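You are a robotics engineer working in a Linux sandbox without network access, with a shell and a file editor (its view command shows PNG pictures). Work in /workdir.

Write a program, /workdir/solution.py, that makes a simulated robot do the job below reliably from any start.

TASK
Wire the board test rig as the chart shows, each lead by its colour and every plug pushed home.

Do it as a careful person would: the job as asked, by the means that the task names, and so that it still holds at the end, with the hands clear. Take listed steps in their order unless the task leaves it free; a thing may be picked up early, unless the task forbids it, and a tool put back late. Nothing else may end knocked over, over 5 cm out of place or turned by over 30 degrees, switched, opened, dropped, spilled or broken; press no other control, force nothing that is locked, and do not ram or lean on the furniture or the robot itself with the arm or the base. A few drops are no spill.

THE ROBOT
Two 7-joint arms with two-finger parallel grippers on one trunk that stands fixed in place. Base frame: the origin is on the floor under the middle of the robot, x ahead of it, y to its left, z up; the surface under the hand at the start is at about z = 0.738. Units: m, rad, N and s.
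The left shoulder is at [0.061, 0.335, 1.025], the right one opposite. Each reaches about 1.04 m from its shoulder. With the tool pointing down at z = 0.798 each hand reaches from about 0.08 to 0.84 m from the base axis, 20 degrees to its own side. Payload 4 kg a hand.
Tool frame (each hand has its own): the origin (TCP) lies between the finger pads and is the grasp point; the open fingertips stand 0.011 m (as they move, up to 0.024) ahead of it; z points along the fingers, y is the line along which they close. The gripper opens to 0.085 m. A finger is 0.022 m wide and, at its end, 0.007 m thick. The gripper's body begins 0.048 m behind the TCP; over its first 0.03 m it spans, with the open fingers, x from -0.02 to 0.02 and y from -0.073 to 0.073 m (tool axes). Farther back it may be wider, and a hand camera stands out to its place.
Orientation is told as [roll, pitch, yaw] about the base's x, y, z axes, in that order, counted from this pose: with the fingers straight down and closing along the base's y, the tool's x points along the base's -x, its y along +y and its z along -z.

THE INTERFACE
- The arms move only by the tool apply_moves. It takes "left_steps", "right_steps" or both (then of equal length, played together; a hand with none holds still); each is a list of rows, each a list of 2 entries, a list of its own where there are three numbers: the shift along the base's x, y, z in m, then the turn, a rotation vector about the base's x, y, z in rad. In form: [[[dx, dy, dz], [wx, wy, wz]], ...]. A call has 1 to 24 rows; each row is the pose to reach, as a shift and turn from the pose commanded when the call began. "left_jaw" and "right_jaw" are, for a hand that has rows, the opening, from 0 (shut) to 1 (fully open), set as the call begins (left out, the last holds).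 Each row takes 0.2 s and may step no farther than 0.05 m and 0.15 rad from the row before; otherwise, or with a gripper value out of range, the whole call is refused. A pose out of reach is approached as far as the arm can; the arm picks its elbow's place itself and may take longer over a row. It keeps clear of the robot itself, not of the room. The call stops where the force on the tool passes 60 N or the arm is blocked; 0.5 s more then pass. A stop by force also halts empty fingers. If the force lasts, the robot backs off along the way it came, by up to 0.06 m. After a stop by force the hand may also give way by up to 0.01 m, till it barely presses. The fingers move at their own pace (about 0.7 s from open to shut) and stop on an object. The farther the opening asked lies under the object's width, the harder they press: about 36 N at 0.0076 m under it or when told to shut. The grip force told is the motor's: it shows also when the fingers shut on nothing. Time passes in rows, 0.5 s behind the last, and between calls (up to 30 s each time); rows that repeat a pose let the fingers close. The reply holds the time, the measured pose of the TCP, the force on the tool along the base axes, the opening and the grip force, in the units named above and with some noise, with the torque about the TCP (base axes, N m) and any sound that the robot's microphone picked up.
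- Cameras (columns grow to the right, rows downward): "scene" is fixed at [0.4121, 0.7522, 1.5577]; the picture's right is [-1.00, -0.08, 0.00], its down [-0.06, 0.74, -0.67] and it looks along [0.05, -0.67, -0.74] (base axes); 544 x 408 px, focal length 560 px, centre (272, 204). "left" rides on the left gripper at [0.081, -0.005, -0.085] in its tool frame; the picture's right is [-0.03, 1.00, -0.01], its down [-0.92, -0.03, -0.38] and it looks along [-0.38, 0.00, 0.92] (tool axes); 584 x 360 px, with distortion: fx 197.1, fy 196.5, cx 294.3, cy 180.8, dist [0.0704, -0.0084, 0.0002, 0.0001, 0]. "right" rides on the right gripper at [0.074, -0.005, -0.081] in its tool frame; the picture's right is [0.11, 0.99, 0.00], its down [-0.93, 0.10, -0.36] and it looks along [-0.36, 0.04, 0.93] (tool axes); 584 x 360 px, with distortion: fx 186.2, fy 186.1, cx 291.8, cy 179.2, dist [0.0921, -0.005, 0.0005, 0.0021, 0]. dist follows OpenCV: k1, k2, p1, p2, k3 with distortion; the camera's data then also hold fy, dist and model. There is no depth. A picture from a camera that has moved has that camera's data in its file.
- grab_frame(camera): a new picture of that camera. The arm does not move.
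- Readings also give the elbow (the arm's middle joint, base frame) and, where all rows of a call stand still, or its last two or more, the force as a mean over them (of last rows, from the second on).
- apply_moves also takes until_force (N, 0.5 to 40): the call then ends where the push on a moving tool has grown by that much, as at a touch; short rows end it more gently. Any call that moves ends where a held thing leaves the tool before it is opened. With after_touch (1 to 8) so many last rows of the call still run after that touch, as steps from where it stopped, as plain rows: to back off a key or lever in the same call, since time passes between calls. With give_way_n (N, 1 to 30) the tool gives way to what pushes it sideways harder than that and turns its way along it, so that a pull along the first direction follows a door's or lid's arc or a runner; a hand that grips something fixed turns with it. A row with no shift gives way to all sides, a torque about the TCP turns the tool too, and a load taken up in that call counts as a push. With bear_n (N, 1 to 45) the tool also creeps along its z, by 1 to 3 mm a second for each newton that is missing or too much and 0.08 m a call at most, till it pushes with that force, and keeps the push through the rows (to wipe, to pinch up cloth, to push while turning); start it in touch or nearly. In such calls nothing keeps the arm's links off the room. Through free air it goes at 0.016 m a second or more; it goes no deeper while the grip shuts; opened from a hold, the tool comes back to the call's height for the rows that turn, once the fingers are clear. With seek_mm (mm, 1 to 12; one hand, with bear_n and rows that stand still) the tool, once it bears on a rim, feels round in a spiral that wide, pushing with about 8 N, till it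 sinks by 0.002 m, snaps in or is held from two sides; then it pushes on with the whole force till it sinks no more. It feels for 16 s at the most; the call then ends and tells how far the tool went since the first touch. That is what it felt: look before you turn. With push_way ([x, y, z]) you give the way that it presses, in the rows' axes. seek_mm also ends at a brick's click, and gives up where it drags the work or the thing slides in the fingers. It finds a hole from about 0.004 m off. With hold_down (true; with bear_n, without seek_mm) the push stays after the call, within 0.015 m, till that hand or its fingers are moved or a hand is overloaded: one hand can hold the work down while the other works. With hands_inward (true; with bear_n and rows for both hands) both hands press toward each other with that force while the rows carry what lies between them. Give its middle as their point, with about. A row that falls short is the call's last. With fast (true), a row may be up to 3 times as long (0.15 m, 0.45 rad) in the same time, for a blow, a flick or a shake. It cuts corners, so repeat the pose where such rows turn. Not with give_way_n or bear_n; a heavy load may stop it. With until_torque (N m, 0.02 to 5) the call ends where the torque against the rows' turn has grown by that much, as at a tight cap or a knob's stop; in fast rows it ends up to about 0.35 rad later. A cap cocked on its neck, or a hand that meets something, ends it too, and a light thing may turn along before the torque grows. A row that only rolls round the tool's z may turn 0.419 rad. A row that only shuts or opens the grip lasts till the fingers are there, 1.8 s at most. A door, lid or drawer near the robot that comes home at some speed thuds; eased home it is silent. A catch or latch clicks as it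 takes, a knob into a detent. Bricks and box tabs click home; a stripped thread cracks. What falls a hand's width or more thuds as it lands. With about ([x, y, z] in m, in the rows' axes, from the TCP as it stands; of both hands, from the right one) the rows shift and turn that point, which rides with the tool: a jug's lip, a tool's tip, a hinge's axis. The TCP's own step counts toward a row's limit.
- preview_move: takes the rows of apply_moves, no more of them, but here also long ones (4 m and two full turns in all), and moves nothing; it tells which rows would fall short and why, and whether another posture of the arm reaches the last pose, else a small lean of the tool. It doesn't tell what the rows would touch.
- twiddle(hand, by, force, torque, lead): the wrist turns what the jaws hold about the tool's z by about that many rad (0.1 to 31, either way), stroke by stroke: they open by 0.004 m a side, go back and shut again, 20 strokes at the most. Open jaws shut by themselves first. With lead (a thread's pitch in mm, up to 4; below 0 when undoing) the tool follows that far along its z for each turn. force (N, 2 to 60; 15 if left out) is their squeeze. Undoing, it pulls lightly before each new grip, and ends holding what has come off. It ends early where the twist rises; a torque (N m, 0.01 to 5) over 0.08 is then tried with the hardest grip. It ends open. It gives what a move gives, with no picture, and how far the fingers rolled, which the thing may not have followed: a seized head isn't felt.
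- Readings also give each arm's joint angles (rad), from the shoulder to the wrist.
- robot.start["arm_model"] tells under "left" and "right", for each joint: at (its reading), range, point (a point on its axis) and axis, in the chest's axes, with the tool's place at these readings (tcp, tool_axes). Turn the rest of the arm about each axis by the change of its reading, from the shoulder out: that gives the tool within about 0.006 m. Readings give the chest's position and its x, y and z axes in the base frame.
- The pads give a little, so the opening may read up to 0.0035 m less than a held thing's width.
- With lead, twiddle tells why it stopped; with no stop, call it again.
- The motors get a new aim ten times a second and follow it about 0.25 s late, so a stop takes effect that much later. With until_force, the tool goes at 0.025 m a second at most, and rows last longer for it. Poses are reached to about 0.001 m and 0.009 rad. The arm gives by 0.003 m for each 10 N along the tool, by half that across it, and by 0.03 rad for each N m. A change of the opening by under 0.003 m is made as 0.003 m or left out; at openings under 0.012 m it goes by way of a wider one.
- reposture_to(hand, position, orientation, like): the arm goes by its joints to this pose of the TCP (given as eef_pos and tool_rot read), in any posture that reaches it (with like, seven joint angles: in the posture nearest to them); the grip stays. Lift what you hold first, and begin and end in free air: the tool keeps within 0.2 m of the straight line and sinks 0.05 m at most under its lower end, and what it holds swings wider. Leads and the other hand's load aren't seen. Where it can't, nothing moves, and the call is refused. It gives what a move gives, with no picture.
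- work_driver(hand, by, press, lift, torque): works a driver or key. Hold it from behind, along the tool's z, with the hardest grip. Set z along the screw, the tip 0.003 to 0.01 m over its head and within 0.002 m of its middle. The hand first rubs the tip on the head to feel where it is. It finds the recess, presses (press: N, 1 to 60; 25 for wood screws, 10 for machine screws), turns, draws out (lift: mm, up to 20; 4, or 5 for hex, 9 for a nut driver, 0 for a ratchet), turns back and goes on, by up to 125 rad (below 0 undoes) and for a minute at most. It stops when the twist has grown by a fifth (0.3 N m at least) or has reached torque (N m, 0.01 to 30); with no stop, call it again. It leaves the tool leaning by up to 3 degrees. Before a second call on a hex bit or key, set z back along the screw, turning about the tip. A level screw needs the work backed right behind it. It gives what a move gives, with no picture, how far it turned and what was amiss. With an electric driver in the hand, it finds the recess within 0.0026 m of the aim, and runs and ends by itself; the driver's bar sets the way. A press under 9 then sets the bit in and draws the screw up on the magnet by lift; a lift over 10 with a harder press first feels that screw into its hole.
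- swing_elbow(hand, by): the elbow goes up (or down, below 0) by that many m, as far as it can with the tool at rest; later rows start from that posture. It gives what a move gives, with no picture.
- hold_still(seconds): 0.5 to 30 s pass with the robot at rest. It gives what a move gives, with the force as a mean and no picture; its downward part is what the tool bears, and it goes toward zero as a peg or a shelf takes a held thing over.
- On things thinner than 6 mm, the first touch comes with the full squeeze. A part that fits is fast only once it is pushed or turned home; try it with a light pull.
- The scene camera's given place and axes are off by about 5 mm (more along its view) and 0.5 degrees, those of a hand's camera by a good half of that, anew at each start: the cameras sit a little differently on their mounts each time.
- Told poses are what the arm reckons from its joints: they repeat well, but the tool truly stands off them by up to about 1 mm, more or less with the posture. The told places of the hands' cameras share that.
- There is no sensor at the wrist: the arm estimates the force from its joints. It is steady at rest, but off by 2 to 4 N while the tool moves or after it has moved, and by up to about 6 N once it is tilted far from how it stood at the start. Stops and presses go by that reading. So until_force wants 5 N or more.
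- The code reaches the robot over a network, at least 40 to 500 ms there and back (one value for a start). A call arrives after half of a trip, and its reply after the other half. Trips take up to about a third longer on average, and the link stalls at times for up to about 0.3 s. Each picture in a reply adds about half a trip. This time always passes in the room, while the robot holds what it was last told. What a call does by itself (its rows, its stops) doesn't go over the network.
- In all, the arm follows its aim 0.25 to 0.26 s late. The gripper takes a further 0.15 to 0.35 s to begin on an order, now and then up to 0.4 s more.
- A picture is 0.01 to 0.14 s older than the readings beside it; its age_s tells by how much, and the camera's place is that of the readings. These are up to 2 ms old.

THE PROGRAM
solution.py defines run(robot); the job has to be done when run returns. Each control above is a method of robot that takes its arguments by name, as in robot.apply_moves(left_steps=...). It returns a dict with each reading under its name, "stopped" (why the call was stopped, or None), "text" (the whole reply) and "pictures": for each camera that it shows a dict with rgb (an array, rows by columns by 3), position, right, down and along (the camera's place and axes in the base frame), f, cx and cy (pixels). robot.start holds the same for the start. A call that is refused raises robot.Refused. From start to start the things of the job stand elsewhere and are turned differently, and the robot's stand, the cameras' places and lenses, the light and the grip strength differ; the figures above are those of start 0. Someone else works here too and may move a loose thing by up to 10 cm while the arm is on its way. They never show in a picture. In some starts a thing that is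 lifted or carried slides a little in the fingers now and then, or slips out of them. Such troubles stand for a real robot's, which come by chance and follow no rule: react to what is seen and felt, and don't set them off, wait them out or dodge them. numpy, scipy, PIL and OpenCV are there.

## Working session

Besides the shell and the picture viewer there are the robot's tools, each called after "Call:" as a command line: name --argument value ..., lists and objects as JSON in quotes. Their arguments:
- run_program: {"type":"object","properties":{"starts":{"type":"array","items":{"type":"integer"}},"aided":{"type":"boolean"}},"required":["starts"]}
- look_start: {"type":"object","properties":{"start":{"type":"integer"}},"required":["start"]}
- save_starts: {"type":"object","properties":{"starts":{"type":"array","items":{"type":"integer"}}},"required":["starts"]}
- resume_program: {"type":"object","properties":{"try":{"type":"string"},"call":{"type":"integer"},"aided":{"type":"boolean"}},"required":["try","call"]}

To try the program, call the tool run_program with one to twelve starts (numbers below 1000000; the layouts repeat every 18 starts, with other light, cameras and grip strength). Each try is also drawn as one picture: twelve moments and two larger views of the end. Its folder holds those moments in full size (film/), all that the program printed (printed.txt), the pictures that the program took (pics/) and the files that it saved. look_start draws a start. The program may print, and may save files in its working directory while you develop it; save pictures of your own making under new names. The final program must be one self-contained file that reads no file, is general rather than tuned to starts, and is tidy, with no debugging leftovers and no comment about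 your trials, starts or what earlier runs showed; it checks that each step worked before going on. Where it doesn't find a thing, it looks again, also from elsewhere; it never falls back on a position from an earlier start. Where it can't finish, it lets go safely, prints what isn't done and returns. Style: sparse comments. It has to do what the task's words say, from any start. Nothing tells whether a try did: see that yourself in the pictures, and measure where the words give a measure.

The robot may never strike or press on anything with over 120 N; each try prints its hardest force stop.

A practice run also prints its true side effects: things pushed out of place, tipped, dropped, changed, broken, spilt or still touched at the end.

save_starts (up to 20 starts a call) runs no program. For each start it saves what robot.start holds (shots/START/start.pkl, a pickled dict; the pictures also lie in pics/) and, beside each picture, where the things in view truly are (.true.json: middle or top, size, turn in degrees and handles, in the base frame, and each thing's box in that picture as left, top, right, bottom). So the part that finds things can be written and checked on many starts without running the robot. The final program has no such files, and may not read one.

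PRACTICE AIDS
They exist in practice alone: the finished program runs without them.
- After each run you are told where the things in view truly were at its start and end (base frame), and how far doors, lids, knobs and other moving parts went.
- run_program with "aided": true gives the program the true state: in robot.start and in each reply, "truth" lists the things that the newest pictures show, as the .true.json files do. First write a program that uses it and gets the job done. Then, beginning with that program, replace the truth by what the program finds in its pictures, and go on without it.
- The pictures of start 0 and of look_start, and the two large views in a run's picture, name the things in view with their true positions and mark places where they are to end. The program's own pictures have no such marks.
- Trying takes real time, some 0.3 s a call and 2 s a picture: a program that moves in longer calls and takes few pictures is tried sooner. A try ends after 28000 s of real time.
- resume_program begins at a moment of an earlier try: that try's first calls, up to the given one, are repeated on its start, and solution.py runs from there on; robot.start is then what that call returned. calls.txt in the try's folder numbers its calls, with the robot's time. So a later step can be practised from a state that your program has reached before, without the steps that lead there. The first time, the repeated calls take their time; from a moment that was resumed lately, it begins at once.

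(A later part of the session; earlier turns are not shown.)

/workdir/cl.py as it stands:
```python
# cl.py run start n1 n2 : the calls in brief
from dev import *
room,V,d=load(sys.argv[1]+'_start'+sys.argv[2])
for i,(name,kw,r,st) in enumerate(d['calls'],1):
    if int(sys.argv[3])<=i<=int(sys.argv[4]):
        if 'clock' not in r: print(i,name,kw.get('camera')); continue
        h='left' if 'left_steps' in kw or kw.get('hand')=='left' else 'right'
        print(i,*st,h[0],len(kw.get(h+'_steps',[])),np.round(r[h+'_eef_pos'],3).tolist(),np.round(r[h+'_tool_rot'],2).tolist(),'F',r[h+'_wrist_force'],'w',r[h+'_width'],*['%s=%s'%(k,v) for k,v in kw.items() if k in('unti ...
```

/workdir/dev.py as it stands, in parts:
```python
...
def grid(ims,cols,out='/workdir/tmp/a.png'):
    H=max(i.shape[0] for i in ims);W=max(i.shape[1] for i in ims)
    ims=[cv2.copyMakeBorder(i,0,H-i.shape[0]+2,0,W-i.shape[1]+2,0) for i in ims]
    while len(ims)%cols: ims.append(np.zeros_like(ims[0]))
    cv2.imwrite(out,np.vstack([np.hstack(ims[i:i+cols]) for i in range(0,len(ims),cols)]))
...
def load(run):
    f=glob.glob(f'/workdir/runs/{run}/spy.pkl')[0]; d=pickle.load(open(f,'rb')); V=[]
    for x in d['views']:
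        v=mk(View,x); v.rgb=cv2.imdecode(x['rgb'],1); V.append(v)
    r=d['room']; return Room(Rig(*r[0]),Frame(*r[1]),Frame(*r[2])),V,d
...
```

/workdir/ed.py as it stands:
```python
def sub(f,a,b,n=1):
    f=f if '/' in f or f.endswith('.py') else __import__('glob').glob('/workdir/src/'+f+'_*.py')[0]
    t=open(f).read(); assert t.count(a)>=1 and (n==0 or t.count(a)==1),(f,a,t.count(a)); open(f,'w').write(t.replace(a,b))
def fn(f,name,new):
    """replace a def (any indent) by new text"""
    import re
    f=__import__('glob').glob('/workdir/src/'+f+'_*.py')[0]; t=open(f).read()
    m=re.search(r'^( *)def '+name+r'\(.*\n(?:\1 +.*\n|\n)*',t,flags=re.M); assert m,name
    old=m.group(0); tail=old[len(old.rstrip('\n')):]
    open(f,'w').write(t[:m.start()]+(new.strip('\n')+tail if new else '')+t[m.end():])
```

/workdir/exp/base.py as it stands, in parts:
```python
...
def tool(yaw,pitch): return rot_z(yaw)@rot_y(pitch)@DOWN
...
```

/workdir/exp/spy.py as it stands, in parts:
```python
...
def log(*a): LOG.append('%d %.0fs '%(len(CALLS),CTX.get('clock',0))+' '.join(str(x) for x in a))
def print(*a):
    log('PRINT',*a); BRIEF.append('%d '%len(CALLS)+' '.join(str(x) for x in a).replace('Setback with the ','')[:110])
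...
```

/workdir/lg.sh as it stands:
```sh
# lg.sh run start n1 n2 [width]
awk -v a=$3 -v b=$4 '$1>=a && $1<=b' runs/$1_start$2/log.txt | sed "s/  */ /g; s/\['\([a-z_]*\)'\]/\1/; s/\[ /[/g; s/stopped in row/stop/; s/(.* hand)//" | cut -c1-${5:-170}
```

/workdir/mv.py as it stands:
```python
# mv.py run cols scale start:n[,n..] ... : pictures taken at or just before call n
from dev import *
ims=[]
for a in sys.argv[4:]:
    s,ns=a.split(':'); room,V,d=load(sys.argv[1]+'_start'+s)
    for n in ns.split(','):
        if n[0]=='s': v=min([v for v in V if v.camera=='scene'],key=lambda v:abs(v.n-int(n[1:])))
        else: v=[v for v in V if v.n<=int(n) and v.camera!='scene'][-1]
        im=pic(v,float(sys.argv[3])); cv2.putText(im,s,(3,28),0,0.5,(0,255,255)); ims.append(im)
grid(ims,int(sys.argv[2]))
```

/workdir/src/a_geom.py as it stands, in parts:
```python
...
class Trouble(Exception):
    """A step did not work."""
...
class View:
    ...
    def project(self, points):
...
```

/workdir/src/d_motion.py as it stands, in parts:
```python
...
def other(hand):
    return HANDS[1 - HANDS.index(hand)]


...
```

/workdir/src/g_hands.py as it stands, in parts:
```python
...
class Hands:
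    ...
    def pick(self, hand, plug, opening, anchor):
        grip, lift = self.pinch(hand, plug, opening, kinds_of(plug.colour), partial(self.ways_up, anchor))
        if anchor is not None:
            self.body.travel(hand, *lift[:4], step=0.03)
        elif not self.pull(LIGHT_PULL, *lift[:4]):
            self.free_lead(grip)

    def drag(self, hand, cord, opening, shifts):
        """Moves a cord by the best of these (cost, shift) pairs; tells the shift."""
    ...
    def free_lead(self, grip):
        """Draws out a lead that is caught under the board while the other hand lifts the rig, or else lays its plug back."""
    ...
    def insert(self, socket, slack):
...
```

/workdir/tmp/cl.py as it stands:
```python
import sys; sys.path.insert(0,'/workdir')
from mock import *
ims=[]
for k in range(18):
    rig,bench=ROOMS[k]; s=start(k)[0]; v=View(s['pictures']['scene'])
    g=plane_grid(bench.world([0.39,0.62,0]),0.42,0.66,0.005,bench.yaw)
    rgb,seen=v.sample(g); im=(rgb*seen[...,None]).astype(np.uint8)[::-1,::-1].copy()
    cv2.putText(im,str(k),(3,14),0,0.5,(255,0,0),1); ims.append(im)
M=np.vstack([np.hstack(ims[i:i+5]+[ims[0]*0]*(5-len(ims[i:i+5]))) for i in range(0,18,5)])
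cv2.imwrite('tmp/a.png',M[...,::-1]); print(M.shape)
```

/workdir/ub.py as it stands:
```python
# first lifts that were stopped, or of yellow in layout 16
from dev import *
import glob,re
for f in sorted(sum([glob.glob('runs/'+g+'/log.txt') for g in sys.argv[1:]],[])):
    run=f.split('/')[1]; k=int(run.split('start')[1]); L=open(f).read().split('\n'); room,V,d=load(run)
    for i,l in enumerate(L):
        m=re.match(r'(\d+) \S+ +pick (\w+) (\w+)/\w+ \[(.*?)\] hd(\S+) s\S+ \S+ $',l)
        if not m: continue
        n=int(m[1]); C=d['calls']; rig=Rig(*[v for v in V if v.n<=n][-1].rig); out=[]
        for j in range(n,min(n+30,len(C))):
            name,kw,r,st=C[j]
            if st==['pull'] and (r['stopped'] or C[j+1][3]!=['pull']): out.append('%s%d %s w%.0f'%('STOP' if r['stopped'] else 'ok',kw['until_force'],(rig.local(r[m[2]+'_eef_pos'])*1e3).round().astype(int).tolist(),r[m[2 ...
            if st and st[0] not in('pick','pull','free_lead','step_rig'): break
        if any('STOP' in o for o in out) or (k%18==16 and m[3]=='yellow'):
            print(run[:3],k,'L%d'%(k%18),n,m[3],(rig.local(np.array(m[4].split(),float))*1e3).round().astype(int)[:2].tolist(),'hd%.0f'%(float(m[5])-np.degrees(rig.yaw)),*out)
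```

Call:
run_program --starts '[142,160,178,196,214,232,135,153]'

```text
start 142: the program ran to its end; ended at 617 s after 219 calls; force stops 0; side effects: none; picture: runs/054_start142/film.png
truly, at the start (base frame, m): grey test lead middle [0.62, 0.265, 0.749]; grey barrel plug middle [0.596, 0.37, 0.751], turned 5.0 degrees; grey barrel plug middle [0.635, 0.37, 0.751], turned -178.0 degrees; red test lead middle [0.374, 0.283, 0.749]; red banana plug middle [0.337, 0.386, 0.751], turned 11.0 degrees; red banana plug middle [0.377, 0.394, 0.751], turned -169.0 degrees; yellow test lead middle [0.461, 0.17, 0.748]; yellow banana plug middle [0.393, 0.257, 0.751], turned 25.0 degrees; yellow banana plug middle [0.429, 0.276, 0.751], turned -147.0 degrees; black test lead middle [0.548, -0.229, 0.749]; black banana plug middle [0.645, -0.177, 0.751], turned -76.0 degrees; black banana plug middle [0.654, -0.216, 0.751], turned 105.0 degrees; blue test lead middle [0.673, -0.344, 0.75]; blue banana plug middle [0.77, -0.285, 0.751], turned 140.0 degrees; blue banana plug middle [0.74, -0.281, 0.751], turned 133.0 degrees; green test lead middle [0.495, -0.375, 0.749]
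truly, at the end (base frame, m): grey test lead middle [0.594, 0.14, 0.825]; grey barrel plug middle [0.629, 0.204, 0.805], turned -64.0 degrees; grey barrel plug middle [0.643, 0.121, 0.804], turned 99.0 degrees; red test lead middle [0.401, 0.43, 0.761]; red banana plug middle [0.3, 0.386, 0.751], turned 97.0 degrees; red banana plug middle [0.368, 0.513, 0.751], turned -20.0 degrees; yellow test lead middle [0.647, 0.006, 0.828]; yellow banana plug middle [0.585, 0.017, 0.801], turned 120.0 degrees; yellow banana plug middle [0.686, -0.061, 0.801], turned -14.0 degrees; black test lead middle [0.548, -0.228, 0.749]; black banana plug middle [0.645, -0.177, 0.751], turned -76.0 degrees; black banana plug middle [0.655, -0.216, 0.751], turned 106.0 degrees; blue test lead middle [0.673, -0.344, 0.75]; blue banana plug middle [0.77, -0.285, 0.751], turned 140.0 degrees; blue banana plug middle [0.74, -0.281, 0.751], turned 133.0 degrees; green test lead middle [0.495, -0.375, 0.749]
219 Not done: the white lead isn't in FLASHER USB and JIG USB. 
6 setbacks, 617 s sim, 1205 s real

start 160: the program ran to its end; ended at 772 s after 293 calls; force stops 1, the hardest at 60 N; side effects: none; picture: runs/054_start160/film.png
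truly, at the start (base frame, m): grey test lead middle [0.62, 0.265, 0.749]; grey barrel plug middle [0.596, 0.37, 0.751], turned 5.0 degrees; grey barrel plug middle [0.635, 0.37, 0.751], turned -178.0 degrees; red test lead middle [0.374, 0.283, 0.749]; red banana plug middle [0.337, 0.386, 0.751], turned 11.0 degrees; red banana plug middle [0.377, 0.394, 0.751], turned -169.0 degrees; yellow test lead middle [0.461, 0.17, 0.748]; yellow banana plug middle [0.393, 0.257, 0.751], turned 25.0 degrees; yellow banana plug middle [0.429, 0.276, 0.751], turned -147.0 degrees; black test lead middle [0.548, -0.229, 0.749]; black banana plug middle [0.645, -0.177, 0.751], turned -76.0 degrees; black banana plug middle [0.654, -0.216, 0.751], turned 105.0 degrees; blue test lead middle [0.673, -0.344, 0.75]; blue banana plug middle [0.77, -0.285, 0.751], turned 140.0 degrees; blue banana plug middle [0.74, -0.281, 0.751], turned 133.0 degrees; green test lead middle [0.495, -0.375, 0.749]
truly, at the end (base frame, m): grey test lead middle [0.606, 0.124, 0.824]; grey barrel plug middle [0.597, 0.129, 0.804], turned 2.0 degrees; grey barrel plug middle [0.57, 0.209, 0.804], turned -59.0 degrees; red test lead middle [0.383, 0.263, 0.749]; red banana plug middle [0.34, 0.362, 0.751], turned 17.0 degrees; red banana plug middle [0.38, 0.375, 0.751], turned -166.0 degrees; yellow test lead middle [0.599, -0.027, 0.832]; yellow banana plug middle [0.672, -0.042, 0.801], turned -32.0 degrees; yellow banana plug middle [0.559, 0.017, 0.801], turned 143.0 degrees; black test lead middle [0.645, -0.106, 0.788]; black banana plug middle [0.585, -0.149, 0.752], turned 86.0 degrees; black banana plug middle [0.643, -0.196, 0.751], turned 1.0 degrees; blue test lead middle [0.673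, -0.344, 0.75]; blue banana plug middle [0.77, -0.285, 0.751], turned 140.0 degrees; blue banana plug middle [0.74, -0.281, 0.751], turned 133.0 degrees; green test lead middle [0.495, -0.375, 0.749]
293 Not done: the white lead isn't in FLASHER USB and JIG USB. 
8 setbacks, 772 s sim, 1643 s real

start 178: the program ran to its end; ended at 591 s after 227 calls; force stops 0; side effects: none; picture: runs/054_start178/film.png
truly, at the start (base frame, m): grey test lead middle [0.62, 0.265, 0.749]; grey barrel plug middle [0.596, 0.37, 0.751], turned 5.0 degrees; grey barrel plug middle [0.635, 0.37, 0.751], turned -178.0 degrees; red test lead middle [0.374, 0.283, 0.749]; red banana plug middle [0.337, 0.386, 0.751], turned 11.0 degrees; red banana plug middle [0.377, 0.394, 0.751], turned -169.0 degrees; yellow test lead middle [0.461, 0.17, 0.748]; yellow banana plug middle [0.393, 0.257, 0.751], turned 25.0 degrees; yellow banana plug middle [0.429, 0.276, 0.751], turned -147.0 degrees; black test lead middle [0.548, -0.229, 0.749]; black banana plug middle [0.645, -0.177, 0.751], turned -76.0 degrees; black banana plug middle [0.654, -0.216, 0.751], turned 105.0 degrees; blue test lead middle [0.673, -0.344, 0.75]; blue banana plug middle [0.77, -0.285, 0.751], turned 140.0 degrees; blue banana plug middle [0.74, -0.281, 0.751], turned 133.0 degrees; green test lead middle [0.495, -0.375, 0.749]
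truly, at the end (base frame, m): grey test lead middle [0.578, 0.133, 0.821]; grey barrel plug middle [0.604, 0.123, 0.804], turned 155.0 degrees; grey barrel plug middle [0.577, 0.203, 0.804], turned -64.0 degrees; red test lead middle [0.388, 0.258, 0.749]; red banana plug middle [0.341, 0.359, 0.751], turned 18.0 degrees; red banana plug middle [0.383, 0.367, 0.751], turned 15.0 degrees; yellow test lead middle [0.649, 0.014, 0.851]; yellow banana plug middle [0.564, 0.011, 0.801], turned -106.0 degrees; yellow banana plug middle [0.676, -0.049, 0.801], turned -33.0 degrees; black test lead middle [0.548, -0.229, 0.749]; black banana plug middle [0.645, -0.177, 0.751], turned -76.0 degrees; black banana plug middle [0.654, -0.216, 0.751], turned -76.0 degrees; blue test lead middle [0.673, -0.344, 0.75]; blue banana plug middle [0.77, -0.285, 0.751], turned 140.0 degrees; blue banana plug middle [0.74, -0.281, 0.751], turned 133.0 degrees; green test lead middle [0.495, -0.375, 0.749]
227 Not done: the white lead isn't in FLASHER USB and JIG USB. 
7 setbacks, 591 s sim, 1127 s real

start 196: the program ran to its end; ended at 778 s after 301 calls; force stops 1, the hardest at 60 N; side effects: none; picture: runs/054_start196/film.png
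truly, at the start (base frame, m): grey test lead middle [0.62, 0.265, 0.749]; grey barrel plug middle [0.596, 0.37, 0.751], turned 5.0 degrees; grey barrel plug middle [0.635, 0.37, 0.751], turned -178.0 degrees; red test lead middle [0.374, 0.283, 0.749]; red banana plug middle [0.337, 0.386, 0.751], turned 11.0 degrees; red banana plug middle [0.377, 0.394, 0.751], turned -169.0 degrees; yellow test lead middle [0.461, 0.17, 0.748]; yellow banana plug middle [0.393, 0.257, 0.751], turned 25.0 degrees; yellow banana plug middle [0.429, 0.276, 0.751], turned -147.0 degrees; black test lead middle [0.548, -0.229, 0.749]; black banana plug middle [0.645, -0.177, 0.751], turned -76.0 degrees; black banana plug middle [0.654, -0.216, 0.751], turned 105.0 degrees; blue test lead middle [0.673, -0.344, 0.75]; blue banana plug middle [0.77, -0.285, 0.751], turned 140.0 degrees; blue banana plug middle [0.74, -0.281, 0.751], turned 133.0 degrees; green test lead middle [0.495, -0.375, 0.749]
truly, at the end (base frame, m): grey test lead middle [0.612, 0.137, 0.824]; grey barrel plug middle [0.632, 0.203, 0.804], turned -63.0 degrees; grey barrel plug middle [0.644, 0.12, 0.804], turned -144.0 degrees; red test lead middle [0.382, 0.272, 0.749]; red banana plug middle [0.338, 0.371, 0.751], turned 16.0 degrees; red banana plug middle [0.379, 0.383, 0.751], turned -169.0 degrees; yellow test lead middle [0.608, -0.156, 0.783]; yellow banana plug middle [0.528, -0.253, 0.751], turned -156.0 degrees; yellow banana plug middle [0.685, -0.062, 0.801], turned -103.0 degrees; black test lead middle [0.591, -0.223, 0.749]; black banana plug middle [0.717, -0.173, 0.751], turned 122.0 degrees; black banana plug middle [0.658, -0.221, 0.751], turned 125.0 degrees; blue test lead middle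 [0.673, -0.344, 0.75]; blue banana plug middle [0.77, -0.285, 0.751], turned 140.0 degrees; blue banana plug middle [0.74, -0.281, 0.751], turned 133.0 degrees; green test lead middle [0.495, -0.375, 0.749]
301 Not done: the white lead isn't in FLASHER USB and JIG USB. 
10 setbacks, 778 s sim, 1505 s real

start 214: the program ran to its end; ended at 632 s after 256 calls; force stops 2, the hardest at 60 N; side effects: none; picture: runs/054_start214/film.png
truly, at the start (base frame, m): grey test lead middle [0.62, 0.265, 0.749]; grey barrel plug middle [0.596, 0.37, 0.751], turned 5.0 degrees; grey barrel plug middle [0.635, 0.37, 0.751], turned -178.0 degrees; red test lead middle [0.374, 0.283, 0.749]; red banana plug middle [0.337, 0.386, 0.751], turned 11.0 degrees; red banana plug middle [0.377, 0.394, 0.751], turned -169.0 degrees; yellow test lead middle [0.461, 0.17, 0.748]; yellow banana plug middle [0.393, 0.257, 0.751], turned 25.0 degrees; yellow banana plug middle [0.429, 0.276, 0.751], turned -147.0 degrees; black test lead middle [0.548, -0.229, 0.749]; black banana plug middle [0.645, -0.177, 0.751], turned -76.0 degrees; black banana plug middle [0.654, -0.216, 0.751], turned 105.0 degrees; blue test lead middle [0.673, -0.344, 0.75]; blue banana plug middle [0.77, -0.285, 0.751], turned 140.0 degrees; blue banana plug middle [0.74, -0.281, 0.751], turned 133.0 degrees; green test lead middle [0.495, -0.375, 0.749]
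truly, at the end (base frame, m): grey test lead middle [0.556, 0.162, 0.826]; grey barrel plug middle [0.599, 0.125, 0.804], turned 134.0 degrees; grey barrel plug middle [0.571, 0.205, 0.805], turned -59.0 degrees; red test lead middle [0.387, 0.261, 0.749]; red banana plug middle [0.341, 0.358, 0.751], turned 17.0 degrees; red banana plug middle [0.381, 0.373, 0.751], turned 14.0 degrees; yellow test lead middle [0.622, -0.023, 0.878]; yellow banana plug middle [0.674, -0.046, 0.801], turned -120.0 degrees; yellow banana plug middle [0.561, 0.013, 0.801], turned -53.0 degrees; black test lead middle [0.55, -0.227, 0.749]; black banana plug middle [0.65, -0.175, 0.751], turned -73.0 degrees; black banana plug middle [0.654, -0.216, 0.751], turned -76.0 degrees; blue test lead middle [0.673, -0.344, 0.75]; blue banana plug middle [0.77, -0.285, 0.751], turned 140.0 degrees; blue banana plug middle [0.74, -0.281, 0.751], turned 137.0 degrees; green test lead middle [0.495, -0.375, 0.749]
256 Not done: the white lead isn't in FLASHER USB and JIG USB. 
7 setbacks, 632 s sim, 1283 s real

start 232: the program ran to its end; ended at 561 s after 233 calls; force stops 1, the hardest at 65 N; side effects: none; picture: runs/054_start232/film.png
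truly, at the start (base frame, m): grey test lead middle [0.62, 0.265, 0.749]; grey barrel plug middle [0.596, 0.37, 0.751], turned 5.0 degrees; grey barrel plug middle [0.635, 0.37, 0.751], turned -178.0 degrees; red test lead middle [0.374, 0.283, 0.749]; red banana plug middle [0.337, 0.386, 0.751], turned 11.0 degrees; red banana plug middle [0.377, 0.394, 0.751], turned -169.0 degrees; yellow test lead middle [0.461, 0.17, 0.748]; yellow banana plug middle [0.393, 0.257, 0.751], turned 25.0 degrees; yellow banana plug middle [0.429, 0.276, 0.751], turned -147.0 degrees; black test lead middle [0.548, -0.229, 0.749]; black banana plug middle [0.645, -0.177, 0.751], turned -76.0 degrees; black banana plug middle [0.654, -0.216, 0.751], turned 105.0 degrees; blue test lead middle [0.673, -0.344, 0.75]; blue banana plug middle [0.77, -0.285, 0.751], turned 140.0 degrees; blue banana plug middle [0.74, -0.281, 0.751], turned 133.0 degrees; green test lead middle [0.495, -0.375, 0.749]
truly, at the end (base frame, m): grey test lead middle [0.555, 0.134, 0.825]; grey barrel plug middle [0.572, 0.205, 0.805], turned -46.0 degrees; grey barrel plug middle [0.6, 0.125, 0.805], turned -165.0 degrees; red test lead middle [0.387, 0.259, 0.749]; red banana plug middle [0.341, 0.357, 0.751], turned 17.0 degrees; red banana plug middle [0.382, 0.37, 0.751], turned -164.0 degrees; yellow test lead middle [0.995, -0.255, 0.766]; yellow banana plug middle [1.107, -0.211, 0.751], turned 2.0 degrees; yellow banana plug middle [0.855, -0.275, 0.751], turned 39.0 degrees; black test lead middle [0.548, -0.229, 0.749]; black banana plug middle [0.645, -0.177, 0.751], turned -76.0 degrees; black banana plug middle [0.654, -0.216, 0.751], turned 105.0 degrees; blue test lead middle [0.673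, -0.344, 0.75]; blue banana plug middle [0.77, -0.285, 0.751], turned 140.0 degrees; blue banana plug middle [0.74, -0.281, 0.751], turned 133.0 degrees; green test lead middle [0.495, -0.375, 0.749]
233 Not done: the white lead isn't in FLASHER USB and JIG USB. 
10 setbacks, 561 s sim, 970 s real

start 135: the program ran to its end; ended at 441 s after 171 calls; force stops 0; side effects: none; picture: runs/054_start135/film.png
truly, at the start (base frame, m): grey test lead middle [0.679, 0.065, 0.738]; grey barrel plug middle [0.632, 0.163, 0.74], turned 28.0 degrees; grey barrel plug middle [0.695, 0.17, 0.74], turned 177.0 degrees; red test lead middle [0.449, 0.2, 0.738]; red banana plug middle [0.48, 0.273, 0.74], turned 157.0 degrees; red banana plug middle [0.444, 0.312, 0.74], turned -31.0 degrees; yellow test lead middle [0.531, 0.217, 0.738]; yellow banana plug middle [0.552, 0.336, 0.74], turned -40.0 degrees; yellow banana plug middle [0.595, 0.288, 0.74], turned -45.0 degrees; black test lead middle [0.381, -0.313, 0.739]; black banana plug middle [0.49, -0.32, 0.74], turned -103.0 degrees; black banana plug middle [0.481, -0.359, 0.74], turned 114.0 degrees; blue test lead middle [0.283, -0.336, 0.739]; blue banana plug middle [0.384, -0.367, 0.74], turned 110.0 degrees; blue banana plug middle [0.334, -0.453, 0.74], turned 40.0 degrees; green test lead middle [0.376, -0.362, 0.739]
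truly, at the end (base frame, m): grey test lead middle [0.568, -0.021, 0.805]; grey barrel plug middle [0.568, -0.059, 0.794], turned 79.0 degrees; grey barrel plug middle [0.621, 0.005, 0.794], turned -135.0 degrees; red test lead middle [0.449, 0.2, 0.738]; red banana plug middle [0.48, 0.273, 0.74], turned 157.0 degrees; red banana plug middle [0.444, 0.312, 0.74], turned -31.0 degrees; yellow test lead middle [0.48, -0.14, 0.802]; yellow banana plug middle [0.452, -0.086, 0.79], turned -137.0 degrees; yellow banana plug middle [0.46, -0.213, 0.79], turned 112.0 degrees; black test lead middle [0.381, -0.313, 0.739]; black banana plug middle [0.49, -0.32, 0.74], turned -103.0 degrees; black banana plug middle [0.481, -0.359, 0.74], turned 114.0 degrees; blue test lead middle [0.283, -0.336, 0.739]; blue banana plug middle [0.384, -0.367, 0.74], turned 110.0 degrees; blue banana plug middle [0.334, -0.453, 0.74], turned 40.0 degrees; green test lead middle [0.376, -0.362, 0.739]
171 Not done: the white lead isn't in FLASHER USB and JIG USB. 
5 setbacks, 441 s sim, 882 s real

start 153: the program ran to its end; ended at 504 s after 178 calls; force stops 0; side effects: none; picture: runs/054_start153/film.png
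truly, at the start (base frame, m): grey test lead middle [0.679, 0.065, 0.738]; grey barrel plug middle [0.632, 0.163, 0.74], turned 28.0 degrees; grey barrel plug middle [0.695, 0.17, 0.74], turned 177.0 degrees; red test lead middle [0.449, 0.2, 0.738]; red banana plug middle [0.48, 0.273, 0.74], turned 157.0 degrees; red banana plug middle [0.444, 0.312, 0.74], turned -31.0 degrees; yellow test lead middle [0.531, 0.217, 0.738]; yellow banana plug middle [0.552, 0.336, 0.74], turned -40.0 degrees; yellow banana plug middle [0.595, 0.288, 0.74], turned -45.0 degrees; black test lead middle [0.381, -0.313, 0.739]; black banana plug middle [0.49, -0.32, 0.74], turned -103.0 degrees; black banana plug middle [0.481, -0.359, 0.74], turned 114.0 degrees; blue test lead middle [0.283, -0.336, 0.739]; blue banana plug middle [0.384, -0.367, 0.74], turned 110.0 degrees; blue banana plug middle [0.334, -0.453, 0.74], turned 40.0 degrees; green test lead middle [0.376, -0.362, 0.739]
truly, at the end (base frame, m): grey test lead middle [0.566, -0.016, 0.803]; grey barrel plug middle [0.569, -0.061, 0.794], turned 82.0 degrees; grey barrel plug middle [0.622, 0.004, 0.794], turned -137.0 degrees; red test lead middle [0.449, 0.2, 0.738]; red banana plug middle [0.48, 0.273, 0.74], turned 157.0 degrees; red banana plug middle [0.444, 0.312, 0.74], turned -31.0 degrees; yellow test lead middle [0.435, -0.144, 0.805]; yellow banana plug middle [0.452, -0.086, 0.79], turned -123.0 degrees; yellow banana plug middle [0.46, -0.213, 0.79], turned -2.0 degrees; black test lead middle [0.381, -0.313, 0.739]; black banana plug middle [0.49, -0.32, 0.74], turned -103.0 degrees; black banana plug middle [0.481, -0.359, 0.74], turned 114.0 degrees; blue test lead middle [0.283, -0.336,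 0.739]; blue banana plug middle [0.384, -0.367, 0.74], turned 110.0 degrees; blue banana plug middle [0.334, -0.453, 0.74], turned 40.0 degrees; green test lead middle [0.376, -0.362, 0.739]
178 Not done: the white lead isn't in FLASHER USB and JIG USB. 
5 setbacks, 504 s sim, 939 s real
```

```bash
cd /workdir; python3 ub.py '054_*' | cut -c1-220; for s in 142 160 178 196 214 232; do echo == $s; grep -E "PRINT Setback|Traceback|Error|60 N|step_rig l" runs/054_start$s/log.txt | cut -c1-200; done
```

```text
054 135 L9 96 grey [14, 295] hd123 STOP7 [44, 292, 50] w10 ok16 [-92, 286, 386] w10
054 142 L16 38 yellow [-70, 246] hd96 STOP7 [-71, 259, -12] w10 STOP16 [-56, 372, 196] w10 STOP16 [-71, 412, 114] w10
054 142 L16 87 yellow [-157, 267] hd96 ok7 [-62, 292, 390] w10
054 142 L16 144 grey [43, 290] hd75 STOP7 [29, 273, 40] w10 ok16 [-131, 294, 389] w10
054 153 L9 103 grey [14, 294] hd123 STOP7 [45, 292, 51] w10 ok16 [-168, 259, 386] w10
054 160 L16 36 yellow [-70, 247] hd97 STOP7 [-73, 259, -5] w10 STOP16 [-64, 388, 156] w10 STOP16 [-61, 379, 173] w10
054 160 L16 90 yellow [-66, 286] hd67 STOP7 [-62, 390, 139] w10 STOP16 [-67, 392, 162] w10 ok16 [-81, 310, 391] w10
054 160 L16 138 yellow [31, 332] hd-178 ok7 [-74, 322, 383] w10
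054 160 L16 219 grey [162, 245] hd73 STOP7 [147, 235, 35] w10 ok16 [-9, 299, 390] w10
054 178 L16 36 yellow [-69, 246] hd97 STOP7 [-72, 259, -9] w10 STOP16 [-70, 406, 107] w10 ok16 [-16, 298, 391] w10
054 178 L16 108 grey [124, 269] hd66 STOP7 [128, 278, 1] w10 ok16 [-10, 300, 389] w10
054 196 L16 36 yellow [-69, 245] hd97 STOP7 [-71, 258, -8] w10 STOP16 [-66, 391, 143] w10 STOP16 [-59, 381, 171] w10
054 196 L16 87 yellow [-146, 277] hd74 ok7 [-65, 291, 389] w10
054 196 L16 224 grey [40, 290] hd78 STOP7 [30, 273, 39] w10 ok16 [-65, 292, 390] w10
054 214 L16 36 yellow [-70, 246] hd96 STOP7 [-71, 258, -7] w10 STOP16 [-67, 395, 132] w10 ok16 [-16, 300, 391] w10
054 214 L16 80 grey [158, 251] hd73 STOP7 [144, 241, 36] w10 ok16 [-12, 301, 388] w10
054 214 L16 157 yellow [-141, -499] hd151 ok7 [-119, -283, 387] w10
054 232 L16 36 yellow [-70, 245] hd97 STOP7 [-71, 257, -3] w10 STOP16 [-72, 405, 108] w10 ok16 [-15, 299, 390] w10
054 232 L16 80 grey [121, 266] hd67 STOP7 [105, 256, 26] w10 ok16 [-12, 300, 389] w10
== 142
60 173s     step_rig left [0.4544 0.2062 0.7598]
75 214s PRINT Setback with the yellow lead: its cord is caught under the rig.
== 160
58 153s     step_rig left [0.4544 0.2059 0.759 ]
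78 189s PRINT Setback with the yellow lead: its cord is caught under the rig.
118 321s PRINT Setback with the yellow lead: the right hand doesn't hold it as it should.
172 475s   ['pick'] right [ 0.6292 -0.1418  0.9735] F [1.5 0.6 1.5] w 0.0104  stopped in row 18 (right hand): the force on the tool passed its limit at 60 N (the readings are from after the stop); the
173 475s PRINT Setback with the yellow lead: the right hand didn't get there: stopped in row 18 (right hand): the force on the tool passed its limit at 60 N (the readings are from after the stop); the
== 178
135 362s PRINT Setback with the grey lead: the right hand doesn't hold it as it should.
186 500s PRINT Setback with the grey lead: the left hand doesn't hold it as it should.
== 196
60 159s     step_rig left [0.4557 0.2065 0.7594]
75 198s PRINT Setback with the yellow lead: its cord is caught under the rig.
154 403s   ['push_home'] left [0.5888 0.0212 0.8301] F [ 2.1 -1.2 -0.3] w 0.002 {'bear_n': 28, 'seek_mm': 4} the left tool went since the first touch: [-0.0003, 0.0054, -0.0187] stopped in row 7 (left
159 410s PRINT Setback with the yellow lead: the left hand doesn't hold it as it should.
184 462s PRINT Setback with the yellow lead: the right hand doesn't hold it as it should.
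210 537s PRINT Setback with the yellow lead: its second plug had to be laid out anew.
== 214
61 165s   ['hand_over'] right [0.5733 0.0002 1.229 ] F [1.4 1.6 0.1] w 0.0  heard: thud, thud stopped in row 1 (right hand): the force on the tool passed its limit at 60 N (the readings are from after
64 169s PRINT Setback with the yellow lead: the right hand doesn't hold it as it should.
205 528s   ['push_home'] left [0.5595 0.0039 0.8204] F [-1.4 -0.2  0.9] w 0.0095 {'bear_n': 45} stopped in row 7 (left hand): the force on the tool passed its limit at 60 N (the readings are from afte
207 531s PRINT Setback with the yellow lead: the plug has given way in the fingers.
== 232
64 171s PRINT Setback with the yellow lead: the right hand doesn't hold it as it should.
164 428s PRINT Setback with the yellow lead: no arm can get there.
190 479s PRINT Setback with the yellow lead: no arm can get there.
218 534s PRINT Setback with the yellow lead: no arm can get there.
```

```bash
cd /workdir && python3 cl.py 054 232 36 66 | cut -c1-170; bash lg.sh 054 232 56 66 260; python3 mv.py 054 3 0.7 232:60 214:60 160:114 178:60 142:95 196:95
```

```text
36 grab_frame left
37 pick l 6 [0.425, 0.281, 0.793] [0.0, 0.0, -1.07] F [0.9, -0.2, 0.7] w 0.0177  
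38 pick l 5 [0.425, 0.28, 0.771] [0.0, 0.0, -1.07] F [0.9, -0.6, 0.0] w 0.0177  
39 pick l 1 [0.425, 0.28, 0.771] [0.0, 0.0, -1.07] F [0.8, -0.7, 0.2] w 0.0096  
40 pull l 22 [0.427, 0.277, 0.794] [0.0, -0.0, -1.08] F [0.7, -1.8, -0.5] w 0.0096 until_force=7 stopped in row 2 (left hand):  
41 free_lead l 4 [0.424, 0.282, 0.785] [0.0, 0.0, -1.08] F [-0.9, 1.6, 1.6] w 0.0096  
42 free_lead r 14 [0.593, 0.21, 0.859] [-0.0, -0.6, 1.95] F [-0.2, 0.8, -2.1] w 0.0853  
43 grab_frame right
44 free_lead r 3 [0.594, 0.211, 0.819] [-0.0, -0.6, 1.95] F [-0.8, 2.1, -0.6] w 0.0853  
45 free_lead r 1 [0.595, 0.21, 0.789] [-0.0, -0.6, 1.95] F [3.1, 2.2, -0.7] w 0.0853 until_force=12  
46 free_lead r 1 [0.596, 0.21, 0.789] [-0.0, -0.6, 1.94] F [0.7, 0.8, -2.0] w 0.084  
47 free_lead r 8 [0.588, 0.211, 0.795] [-0.08, -0.6, 2.0] F [7.8, 7.9, -13.8] w 0.0843  
48 pull l 13 [0.372, 0.415, 0.905] [-0.0, 0.38, -1.08] F [0.0, -6.1, -3.6] w 0.0096 until_force=16 stopped in row 7 (left hand):  
49 free_lead r 8 [0.587, 0.21, 0.797] [-0.01, -0.59, 1.97] F [-7.3, 0.5, -9.7] w 0.084  
50 pull l 16 [0.464, 0.337, 1.188] [0.0, 0.0, -1.57] F [-0.2, -0.9, 0.6] w 0.0096 until_force=16  
51 free_lead r 7 [0.591, 0.213, 0.805] [-0.01, -0.61, 1.95] F [-5.8, -5.6, 10.9] w 0.084  
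52 free_lead r 1 [0.591, 0.213, 0.806] [-0.01, -0.61, 1.95] F [0.8, 3.4, -1.6] w 0.0853  
53 free_lead r 1 [0.591, 0.213, 0.824] [-0.02, -0.6, 1.95] F [0.0, 3.7, -1.9] w 0.0853 until_force=10  
54 free_lead r 5 [0.559, 0.181, 1.007] [-0.02, -0.6, 1.95] F [-0.8, 1.6, -3.5] w 0.0853 until_force=7  
55 free_lead r 15 [0.62, -0.32, 1.016] [0.0, 0.0, 1.57] F [-0.4, 0.8, 0.1] w 0.0853  
56 grab_frame scene
57 hand_over l 11 [0.586, -0.015, 1.199] [1.32, -0.96, -2.83] F [1.3, 1.8, 0.4] w 0.0096  
58 hand_over r 18 [0.601, -0.106, 1.299] [-0.17, 0.61, -3.14] F [0.6, 2.6, -1.8] w 0.0443  
59 hand_over r 9 [0.568, -0.042, 1.23] [-0.17, 0.61, -3.14] F [1.3, -2.8, 5.4] w 0.045  
60 grab_frame right
61 hand_over r 1 [0.57, -0.048, 1.228] [-0.16, 0.6, -3.14] F [0.0, 1.5, -1.7] w 0.0 stopped in row 1 (right hand): thud, thud, thud, thud
62 hand_over r 1 [0.57, -0.048, 1.228] [-0.16, 0.6, -3.14] F [1.3, 3.1, -1.6] w 0.0443  
63 hand_over r 8 [0.601, -0.107, 1.299] [-0.18, 0.61, 3.14] F [1.1, 1.9, -1.9] w 0.0443  
64 grab_frame scene
65 clear_hands l 1 [0.587, -0.009, 1.202] [1.34, -0.94, -2.85] F [0.7, 0.4, 2.1] w 0.0121  
66 clear_hands l 1 [0.587, -0.009, 1.202] [1.34, -0.94, -2.85] F [0.7, 0.5, 2.1] w 0.0121  
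56 154s hand_over AMMETER OUT [-0.0261 -0.0303 0.035 ]
61 167s hand_over right [0.5697 -0.0479 1.228 ] F [0. 1.5 -1.7] w 0.0 heard: thud, thud, thud, thud stop 1 : the force on the tool passed its limit at 65 N (the readings are from after the stop); the commanded pose is now the me
64 171s PRINT Setback with the yellow lead: the right hand doesn't hold it as it should.
64 171s clear_hands
```

View /workdir/tmp/a.png

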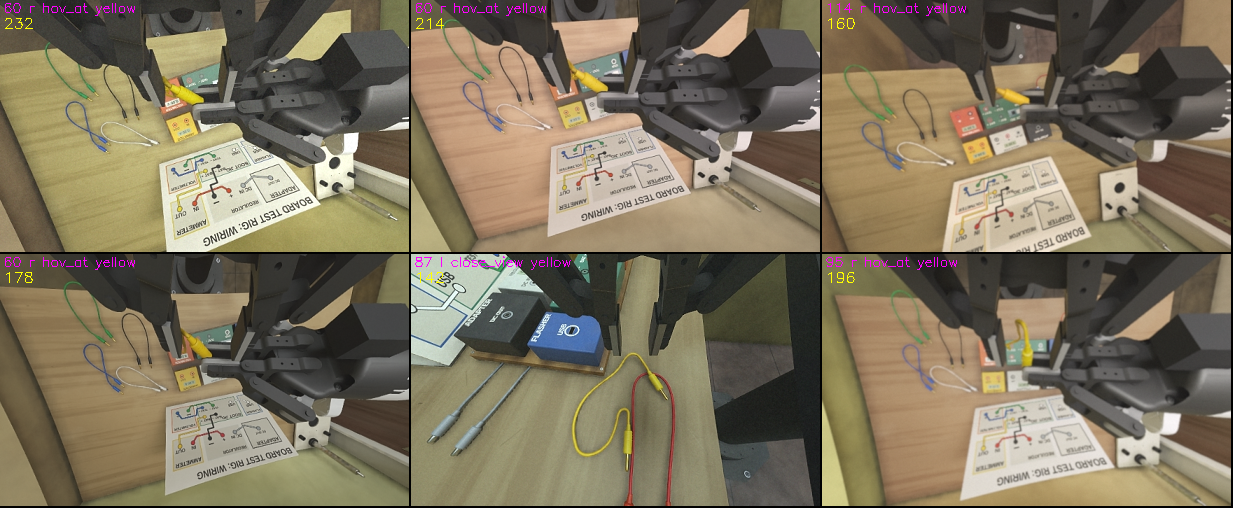

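```bash
cd /workdir
cat dev.py | head -40; cat > hf.py <<'EOF'
# hf.py GLOBS : hand-overs whose grip failed; pictures just before the grip
from dev import *
import glob,re
ims=[];tot=0
for g in sys.argv[1:]:
  for r in sorted(glob.glob('runs/'+g)):
    try: room,V,d=load(r[5:])
    except Exception as e: continue
    C=d['calls']; L=open(r+'/log.txt').read()
    bad=[int(m.group(1)) for m in re.finditer(r"^(\d+) \d+s PRINT Setback.*doesn't hold",L,re.M)]
    for v in V:
        if v.tag!='hov_at': continue
        tot+=1
        if any(0<b-v.n<=5 for b in bad):
            s=C[v.n][2]; fl=any(c[3]==['free_lead'] for c in C[max(v.n-12,0):v.n])
            print(r[5:],v.n,v.colour,v.camera,'freed' if fl else '','z%.2f'%v.tool[0][2],'w',s[v.camera+'_width'],s[other(v.camera)+'_width'],[c[2].get('heard') for c in C[v.n:v.n+7] if c[2].get('heard')],'STOP' if s['stopped'] else '')
            u=v.project(v.tool[0]+v.tool[1]@[0,0,0.02]); u=np.ravel(u[0] if isinstance(u,tuple) else u)[:2].astype(int)
            im=cv2.resize(v.rgb[u[1]-60:u[1]+50,u[0]-65:u[0]+65,::-1][::-1,::-1],None,fx=1.3,fy=1.3); cv2.putText(im,'%s %d'%(r[14:],v.n),(2,12),0,0.45,(0,255,255)); ims.append(im)
print(tot); grid(ims,8)
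EOF
python3 hf.py '043_*' '046_*' '047_*' '054_*'
```

```text
import sys; sys.path.insert(0,'/workdir/src')
from h_job import *
import pickle,time
np.set_printoptions(precision=4,suppress=True,linewidth=200)
D=np.radians
rp,M0=pickle.load(open('/workdir/cal0.pkl','rb')); RIG0=Rig(*rp)
def views(run):
    L=pickle.load(open(f'/workdir/runs/{run}/log.pkl','rb'))
    out=[]
    for l in L:
        (c,p),=l['pictures'].items()
        v=View(p); v=corrected(v,M0[c]) if c in M0 else v; v.l=l; out.append(v)
    return out
def patch(v,c,ex,ey,hx,hy,res=0.0002,tick=0.005):
    a=np.arange(-hx,hx,res); b=np.arange(-hy,hy,res)
    P=np.array(c)+a[None,:,None]*np.array(ex)+b[:,None,None]*np.array(ey)
    im=v.sample(P)[0][...,::-1].copy()
    for k in range(-int(hx/tick),int(hx/tick)+1):
        X=int((k*tick+hx)/res); cv2.line(im,(X,0),(X,8),(255,0,255)); cv2.putText(im,str(round(k*tick*1000)),(X-8,20),0,0.3,(255,255,255))
    for k in range(-int(hy/tick),int(hy/tick)+1):
        Y=int((k*tick+hy)/res); cv2.line(im,(0,Y),(8 if k else 16,Y),(255,0,255))
    return im
def grid(ims,cols,out='/workdir/tmp/a.png'):
    H=max(i.shape[0] for i in ims);W=max(i.shape[1] for i in ims)
    ims=[cv2.copyMakeBorder(i,0,H-i.shape[0]+2,0,W-i.shape[1]+2,0) for i in ims]
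    while len(ims)%cols: ims.append(np.zeros_like(ims[0]))
    cv2.imwrite(out,np.vstack([np.hstack(ims[i:i+cols]) for i in range(0,len(ims),cols)]))
def tri(obs):
    r=least_squares(lambda p:np.concatenate([v.project(p)-uv for v,uv in obs]),obs[0][0].pos+obs[0][0].rays(obs[0][1])*0.3)
    return r.x,np.abs(r.fun).max().round(1)
def start(s):
    st=pickle.load(open(f'/workdir/shots/{s}/start.pkl','rb')); return st,{c:View(p) for c,p in st['pictures'].items()}
def top(im): return np.ascontiguousarray(im[::-1,::-1,::-1] if im.ndim==3 else im[::-1,::-1])
def mk(cls,d):
    o=object.__new__(cls); o.__dict__.update(d); return o
def sv(s):
    rig,V,M=pickle.load(open(f'/workdir/tmp/sv{s}.pkl','rb')); return rig,V
SV=[19,20,21,22,23,24,25,34]
import json,glob
def truth(s):
047_start118 185 white right  z1.01 w 0.0 0.0121 [] 
047_start118 459 yellow left  z1.00 w 0.0023 0.0101 [] 
047_start120 382 white right  z1.01 w 0.0 0.0072 [] 
047_start132 184 yellow right freed z1.21 w 0.0 0.0 ['thud, thud'] STOP
047_start134 225 black left  z1.00 w 0.0105 0.0099 [] 
054_start160 114 yellow right freed z1.23 w 0.0 0.01 [] 
054_start178 131 grey right freed z1.23 w 0.0 0.0096 [] 
054_start214 60 yellow right freed z1.23 w 0.0 0.0 ['thud, thud'] STOP
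054_start232 60 yellow right freed z1.23 w 0.0 0.0 ['thud, thud, thud, thud'] STOP
441
```

View /workdir/tmp/a.png

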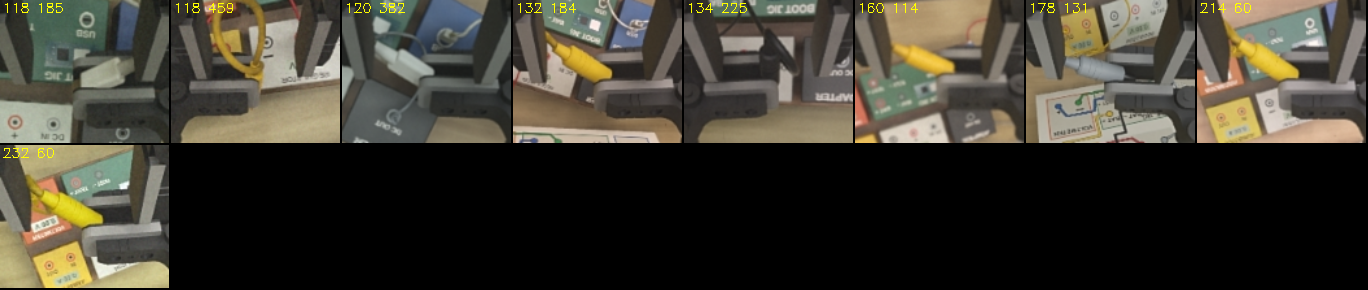

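```bash
cd /workdir && cat > tmp/e.py <<'EOF'
from ed import *
sub('g','''            self.free_lead(grip)
''','''            self.free_lead(grip)
            raise Trouble("the pull that freed it may have turned the plug in the fingers")
''')
EOF
PYTHONPATH=$PYTHONPATH:.:src python3 tmp/e.py; python3 cl.py 054 160 166 176 | cut -c1-150; bash lg.sh 054 196 140 156 230; bash lg.sh 054 214 198 207 230;  python3 mv.py 054 4 0.55 160:166,168,s173,182 196:146,152 214:195,201
```

```text
166 close_view r 17 [0.677, -0.219, 0.812] [-0.0, 0.0, -0.36] F [0.2, 1.0, -0.6] w 0.0248  
167 grab_frame right
168 pick r 4 [0.6, -0.19, 0.794] [0.0, -0.0, -0.34] F [-0.3, -0.6, 2.0] w 0.0248  
169 pick r 5 [0.6, -0.19, 0.77] [0.0, 0.0, -0.34] F [1.1, 0.8, 1.1] w 0.0248  
170 pick r 1 [0.6, -0.19, 0.772] [0.0, -0.0, -0.33] F [1.4, -0.7, 3.9] w 0.0104  
171 pick r 19 [0.613, -0.169, 0.896] [0.0, -0.18, -2.33] F [-0.6, 0.8, -0.8] w 0.0104  
172 pick r 18 [0.629, -0.142, 0.974] [-0.0, -0.4, 1.6] F [1.5, 0.6, 1.5] w 0.0104 stopped in row 18 (right hand) 
173 grab_frame scene
174 put_down r 1 [0.629, -0.142, 0.974] [-0.0, -0.4, 1.6] F [1.6, 0.6, 1.6] w 0.0104  
175 put_down r 11 [0.513, -0.264, 0.936] [-0.0, -0.3, 1.59] F [2.6, 1.4, 1.2] w 0.0104  
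176 put_down r 7 [0.512, -0.263, 0.779] [0.0, -0.3, 1.59] F [1.5, 1.0, 2.9] w 0.0104  
141 374s pick right [0.5972 -0.2151 0.7722] F [0.5 -1.7 1.9] w 0.01 
142 377s hand_over BAT + [-0.0505 -0.0621 0.11 ]
147 388s hand_over left [0.7184 0.0409 1.0159] F [2.1 -0.9 0.1] w 0.0104 
150 394s insert BAT + [-0.0505 -0.0621 0.11 ]
152 398s rig [-0.8 -0.4] 0.0 
153 400s push_home [0.5881 0.0158 0.8316 3.5681 0. 0. ] 
154 403s push_home left [0.5888 0.0212 0.8301] F [2.1 -1.2 -0.3] w 0.002 {'bear_n': 28, 'seek_mm': 4} the left tool went since the first touch: [-0.0003, 0.0054, -0.0187] stop 7 : the force on the tool passed its limit at 60 N (th
155 405s push_home left [0.5919 0.0184 0.8232] F [-2.5 2.3 43.5] w 0.002 {'bear_n': 45}
156 406s push_home left [0.5879 0.0207 0.8237] F [4.2 -2.5 11.6] w 0.002 
200 518s insert BAT + [-0.0364 -0.0713 0.11 ]
202 522s rig [-1.2 -1.2] 0.0 
203 524s push_home [0.5618 0.0127 0.8315 4.0917 0. 0. ] 
204 526s push_home left [0.5622 0.0102 0.8439] F [-1.2 -1.3 -0.4] w 0.0095 {'bear_n': 28, 'seek_mm': 4} the left tool went since the first touch: [-0.0006, -0.0023, -0.0043] stop 7 : the held thing left the tool; the commanded pos
205 528s push_home left [0.5595 0.0039 0.8204] F [-1.4 -0.2 0.9] w 0.0095 {'bear_n': 45} stop 7 : the force on the tool passed its limit at 60 N (the readings are from after the stop); the commanded pose is now the mea
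207 531s PRINT Setback with the yellow lead: the plug has given way in the fingers.
207 531s lay_aside
```

View /workdir/tmp/a.png

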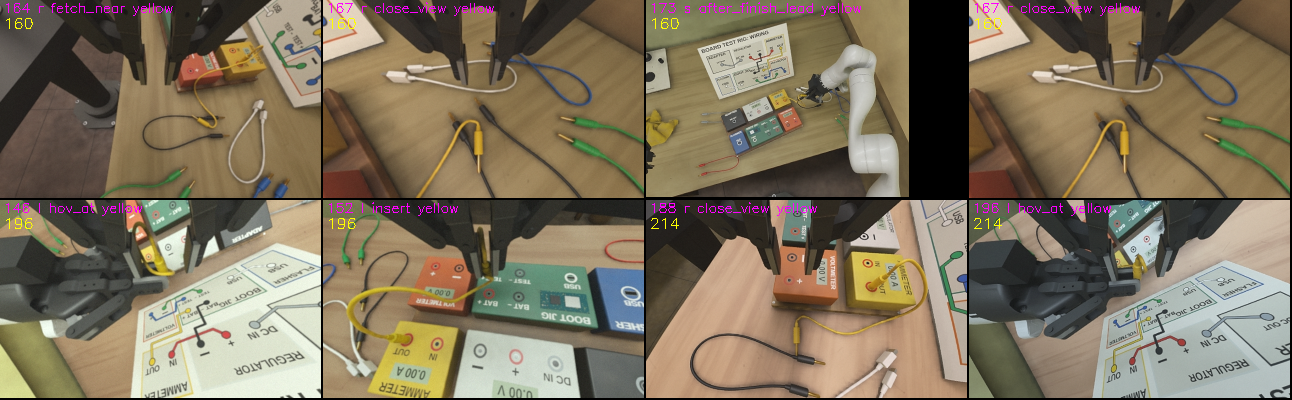

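```bash
cd /workdir && python3 - <<'EOF'
import glob,pickle,sys
sys.path.insert(0,'src')
for r in sorted(sum([glob.glob('runs/%s_*'%g) for g in ('043','045','046','047','054')],[])):
    try: C=pickle.load(open(r+'/spy.pkl','rb'))['calls']
    except Exception: continue
    for i,c in enumerate(C):
        st=str(c[2].get('stopped'))
        if 'left the tool' in st or 'limit' in st:
            h='left' if 'left_steps' in c[1] else 'right'
            print(r[5:],i+1,c[3],'LEFT' if 'left the tool' in st else 'LIMIT',{k:v for k,v in c[1].items() if k in('bear_n','seek_mm')},c[2][h+'_width'],[x[2].get('heard') for x in C[i:i+4]])
EOF
```

```text
043_start96 250 ['insert'] LEFT {} 0.0096 [None, None, None, None]
043_start96 253 ['push_home'] LEFT {'bear_n': 34, 'seek_mm': 6} 0.0093 [None, None, None, None]
043_start96 256 ['insert'] LEFT {} 0.0093 [None, None, None, None]
045_start116 354 ['pull'] LEFT {} 0.0 [None, None, None, None]
045_start86 195 ['pick'] LEFT {} 0.0 ['thud', None, None, None]
047_start125 234 ['free_lead'] LEFT {} 0.0096 [None, None, None, None]
047_start131 406 ['free_lead'] LEFT {} 0.0115 [None, None, None, None]
047_start132 185 ['hand_over'] LEFT {} 0.0 ['thud, thud', None, None, None]
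047_start134 40 ['pull'] LEFT {} 0.0 [None, None, None, None]
047_start134 91 ['pick'] LEFT {} 0.0 [None, None, None, None]
054_start142 52 ['pull'] LEFT {} 0.0101 [None, None, None, None]
054_start160 172 ['pick'] LIMIT {} 0.0104 [None, None, None, None]
054_start196 154 ['push_home'] LIMIT {'bear_n': 28, 'seek_mm': 4} 0.002 [None, None, None, None]
054_start214 61 ['hand_over'] LIMIT {} 0.0 ['thud, thud', None, None, None]
054_start214 204 ['push_home'] LEFT {'bear_n': 28, 'seek_mm': 4} 0.0095 [None, None, None, None]
054_start214 205 ['push_home'] LIMIT {'bear_n': 45} 0.0095 [None, None, None, None]
054_start232 61 ['hand_over'] LIMIT {} 0.0 ['thud, thud, thud, thud', None, None, None]
```

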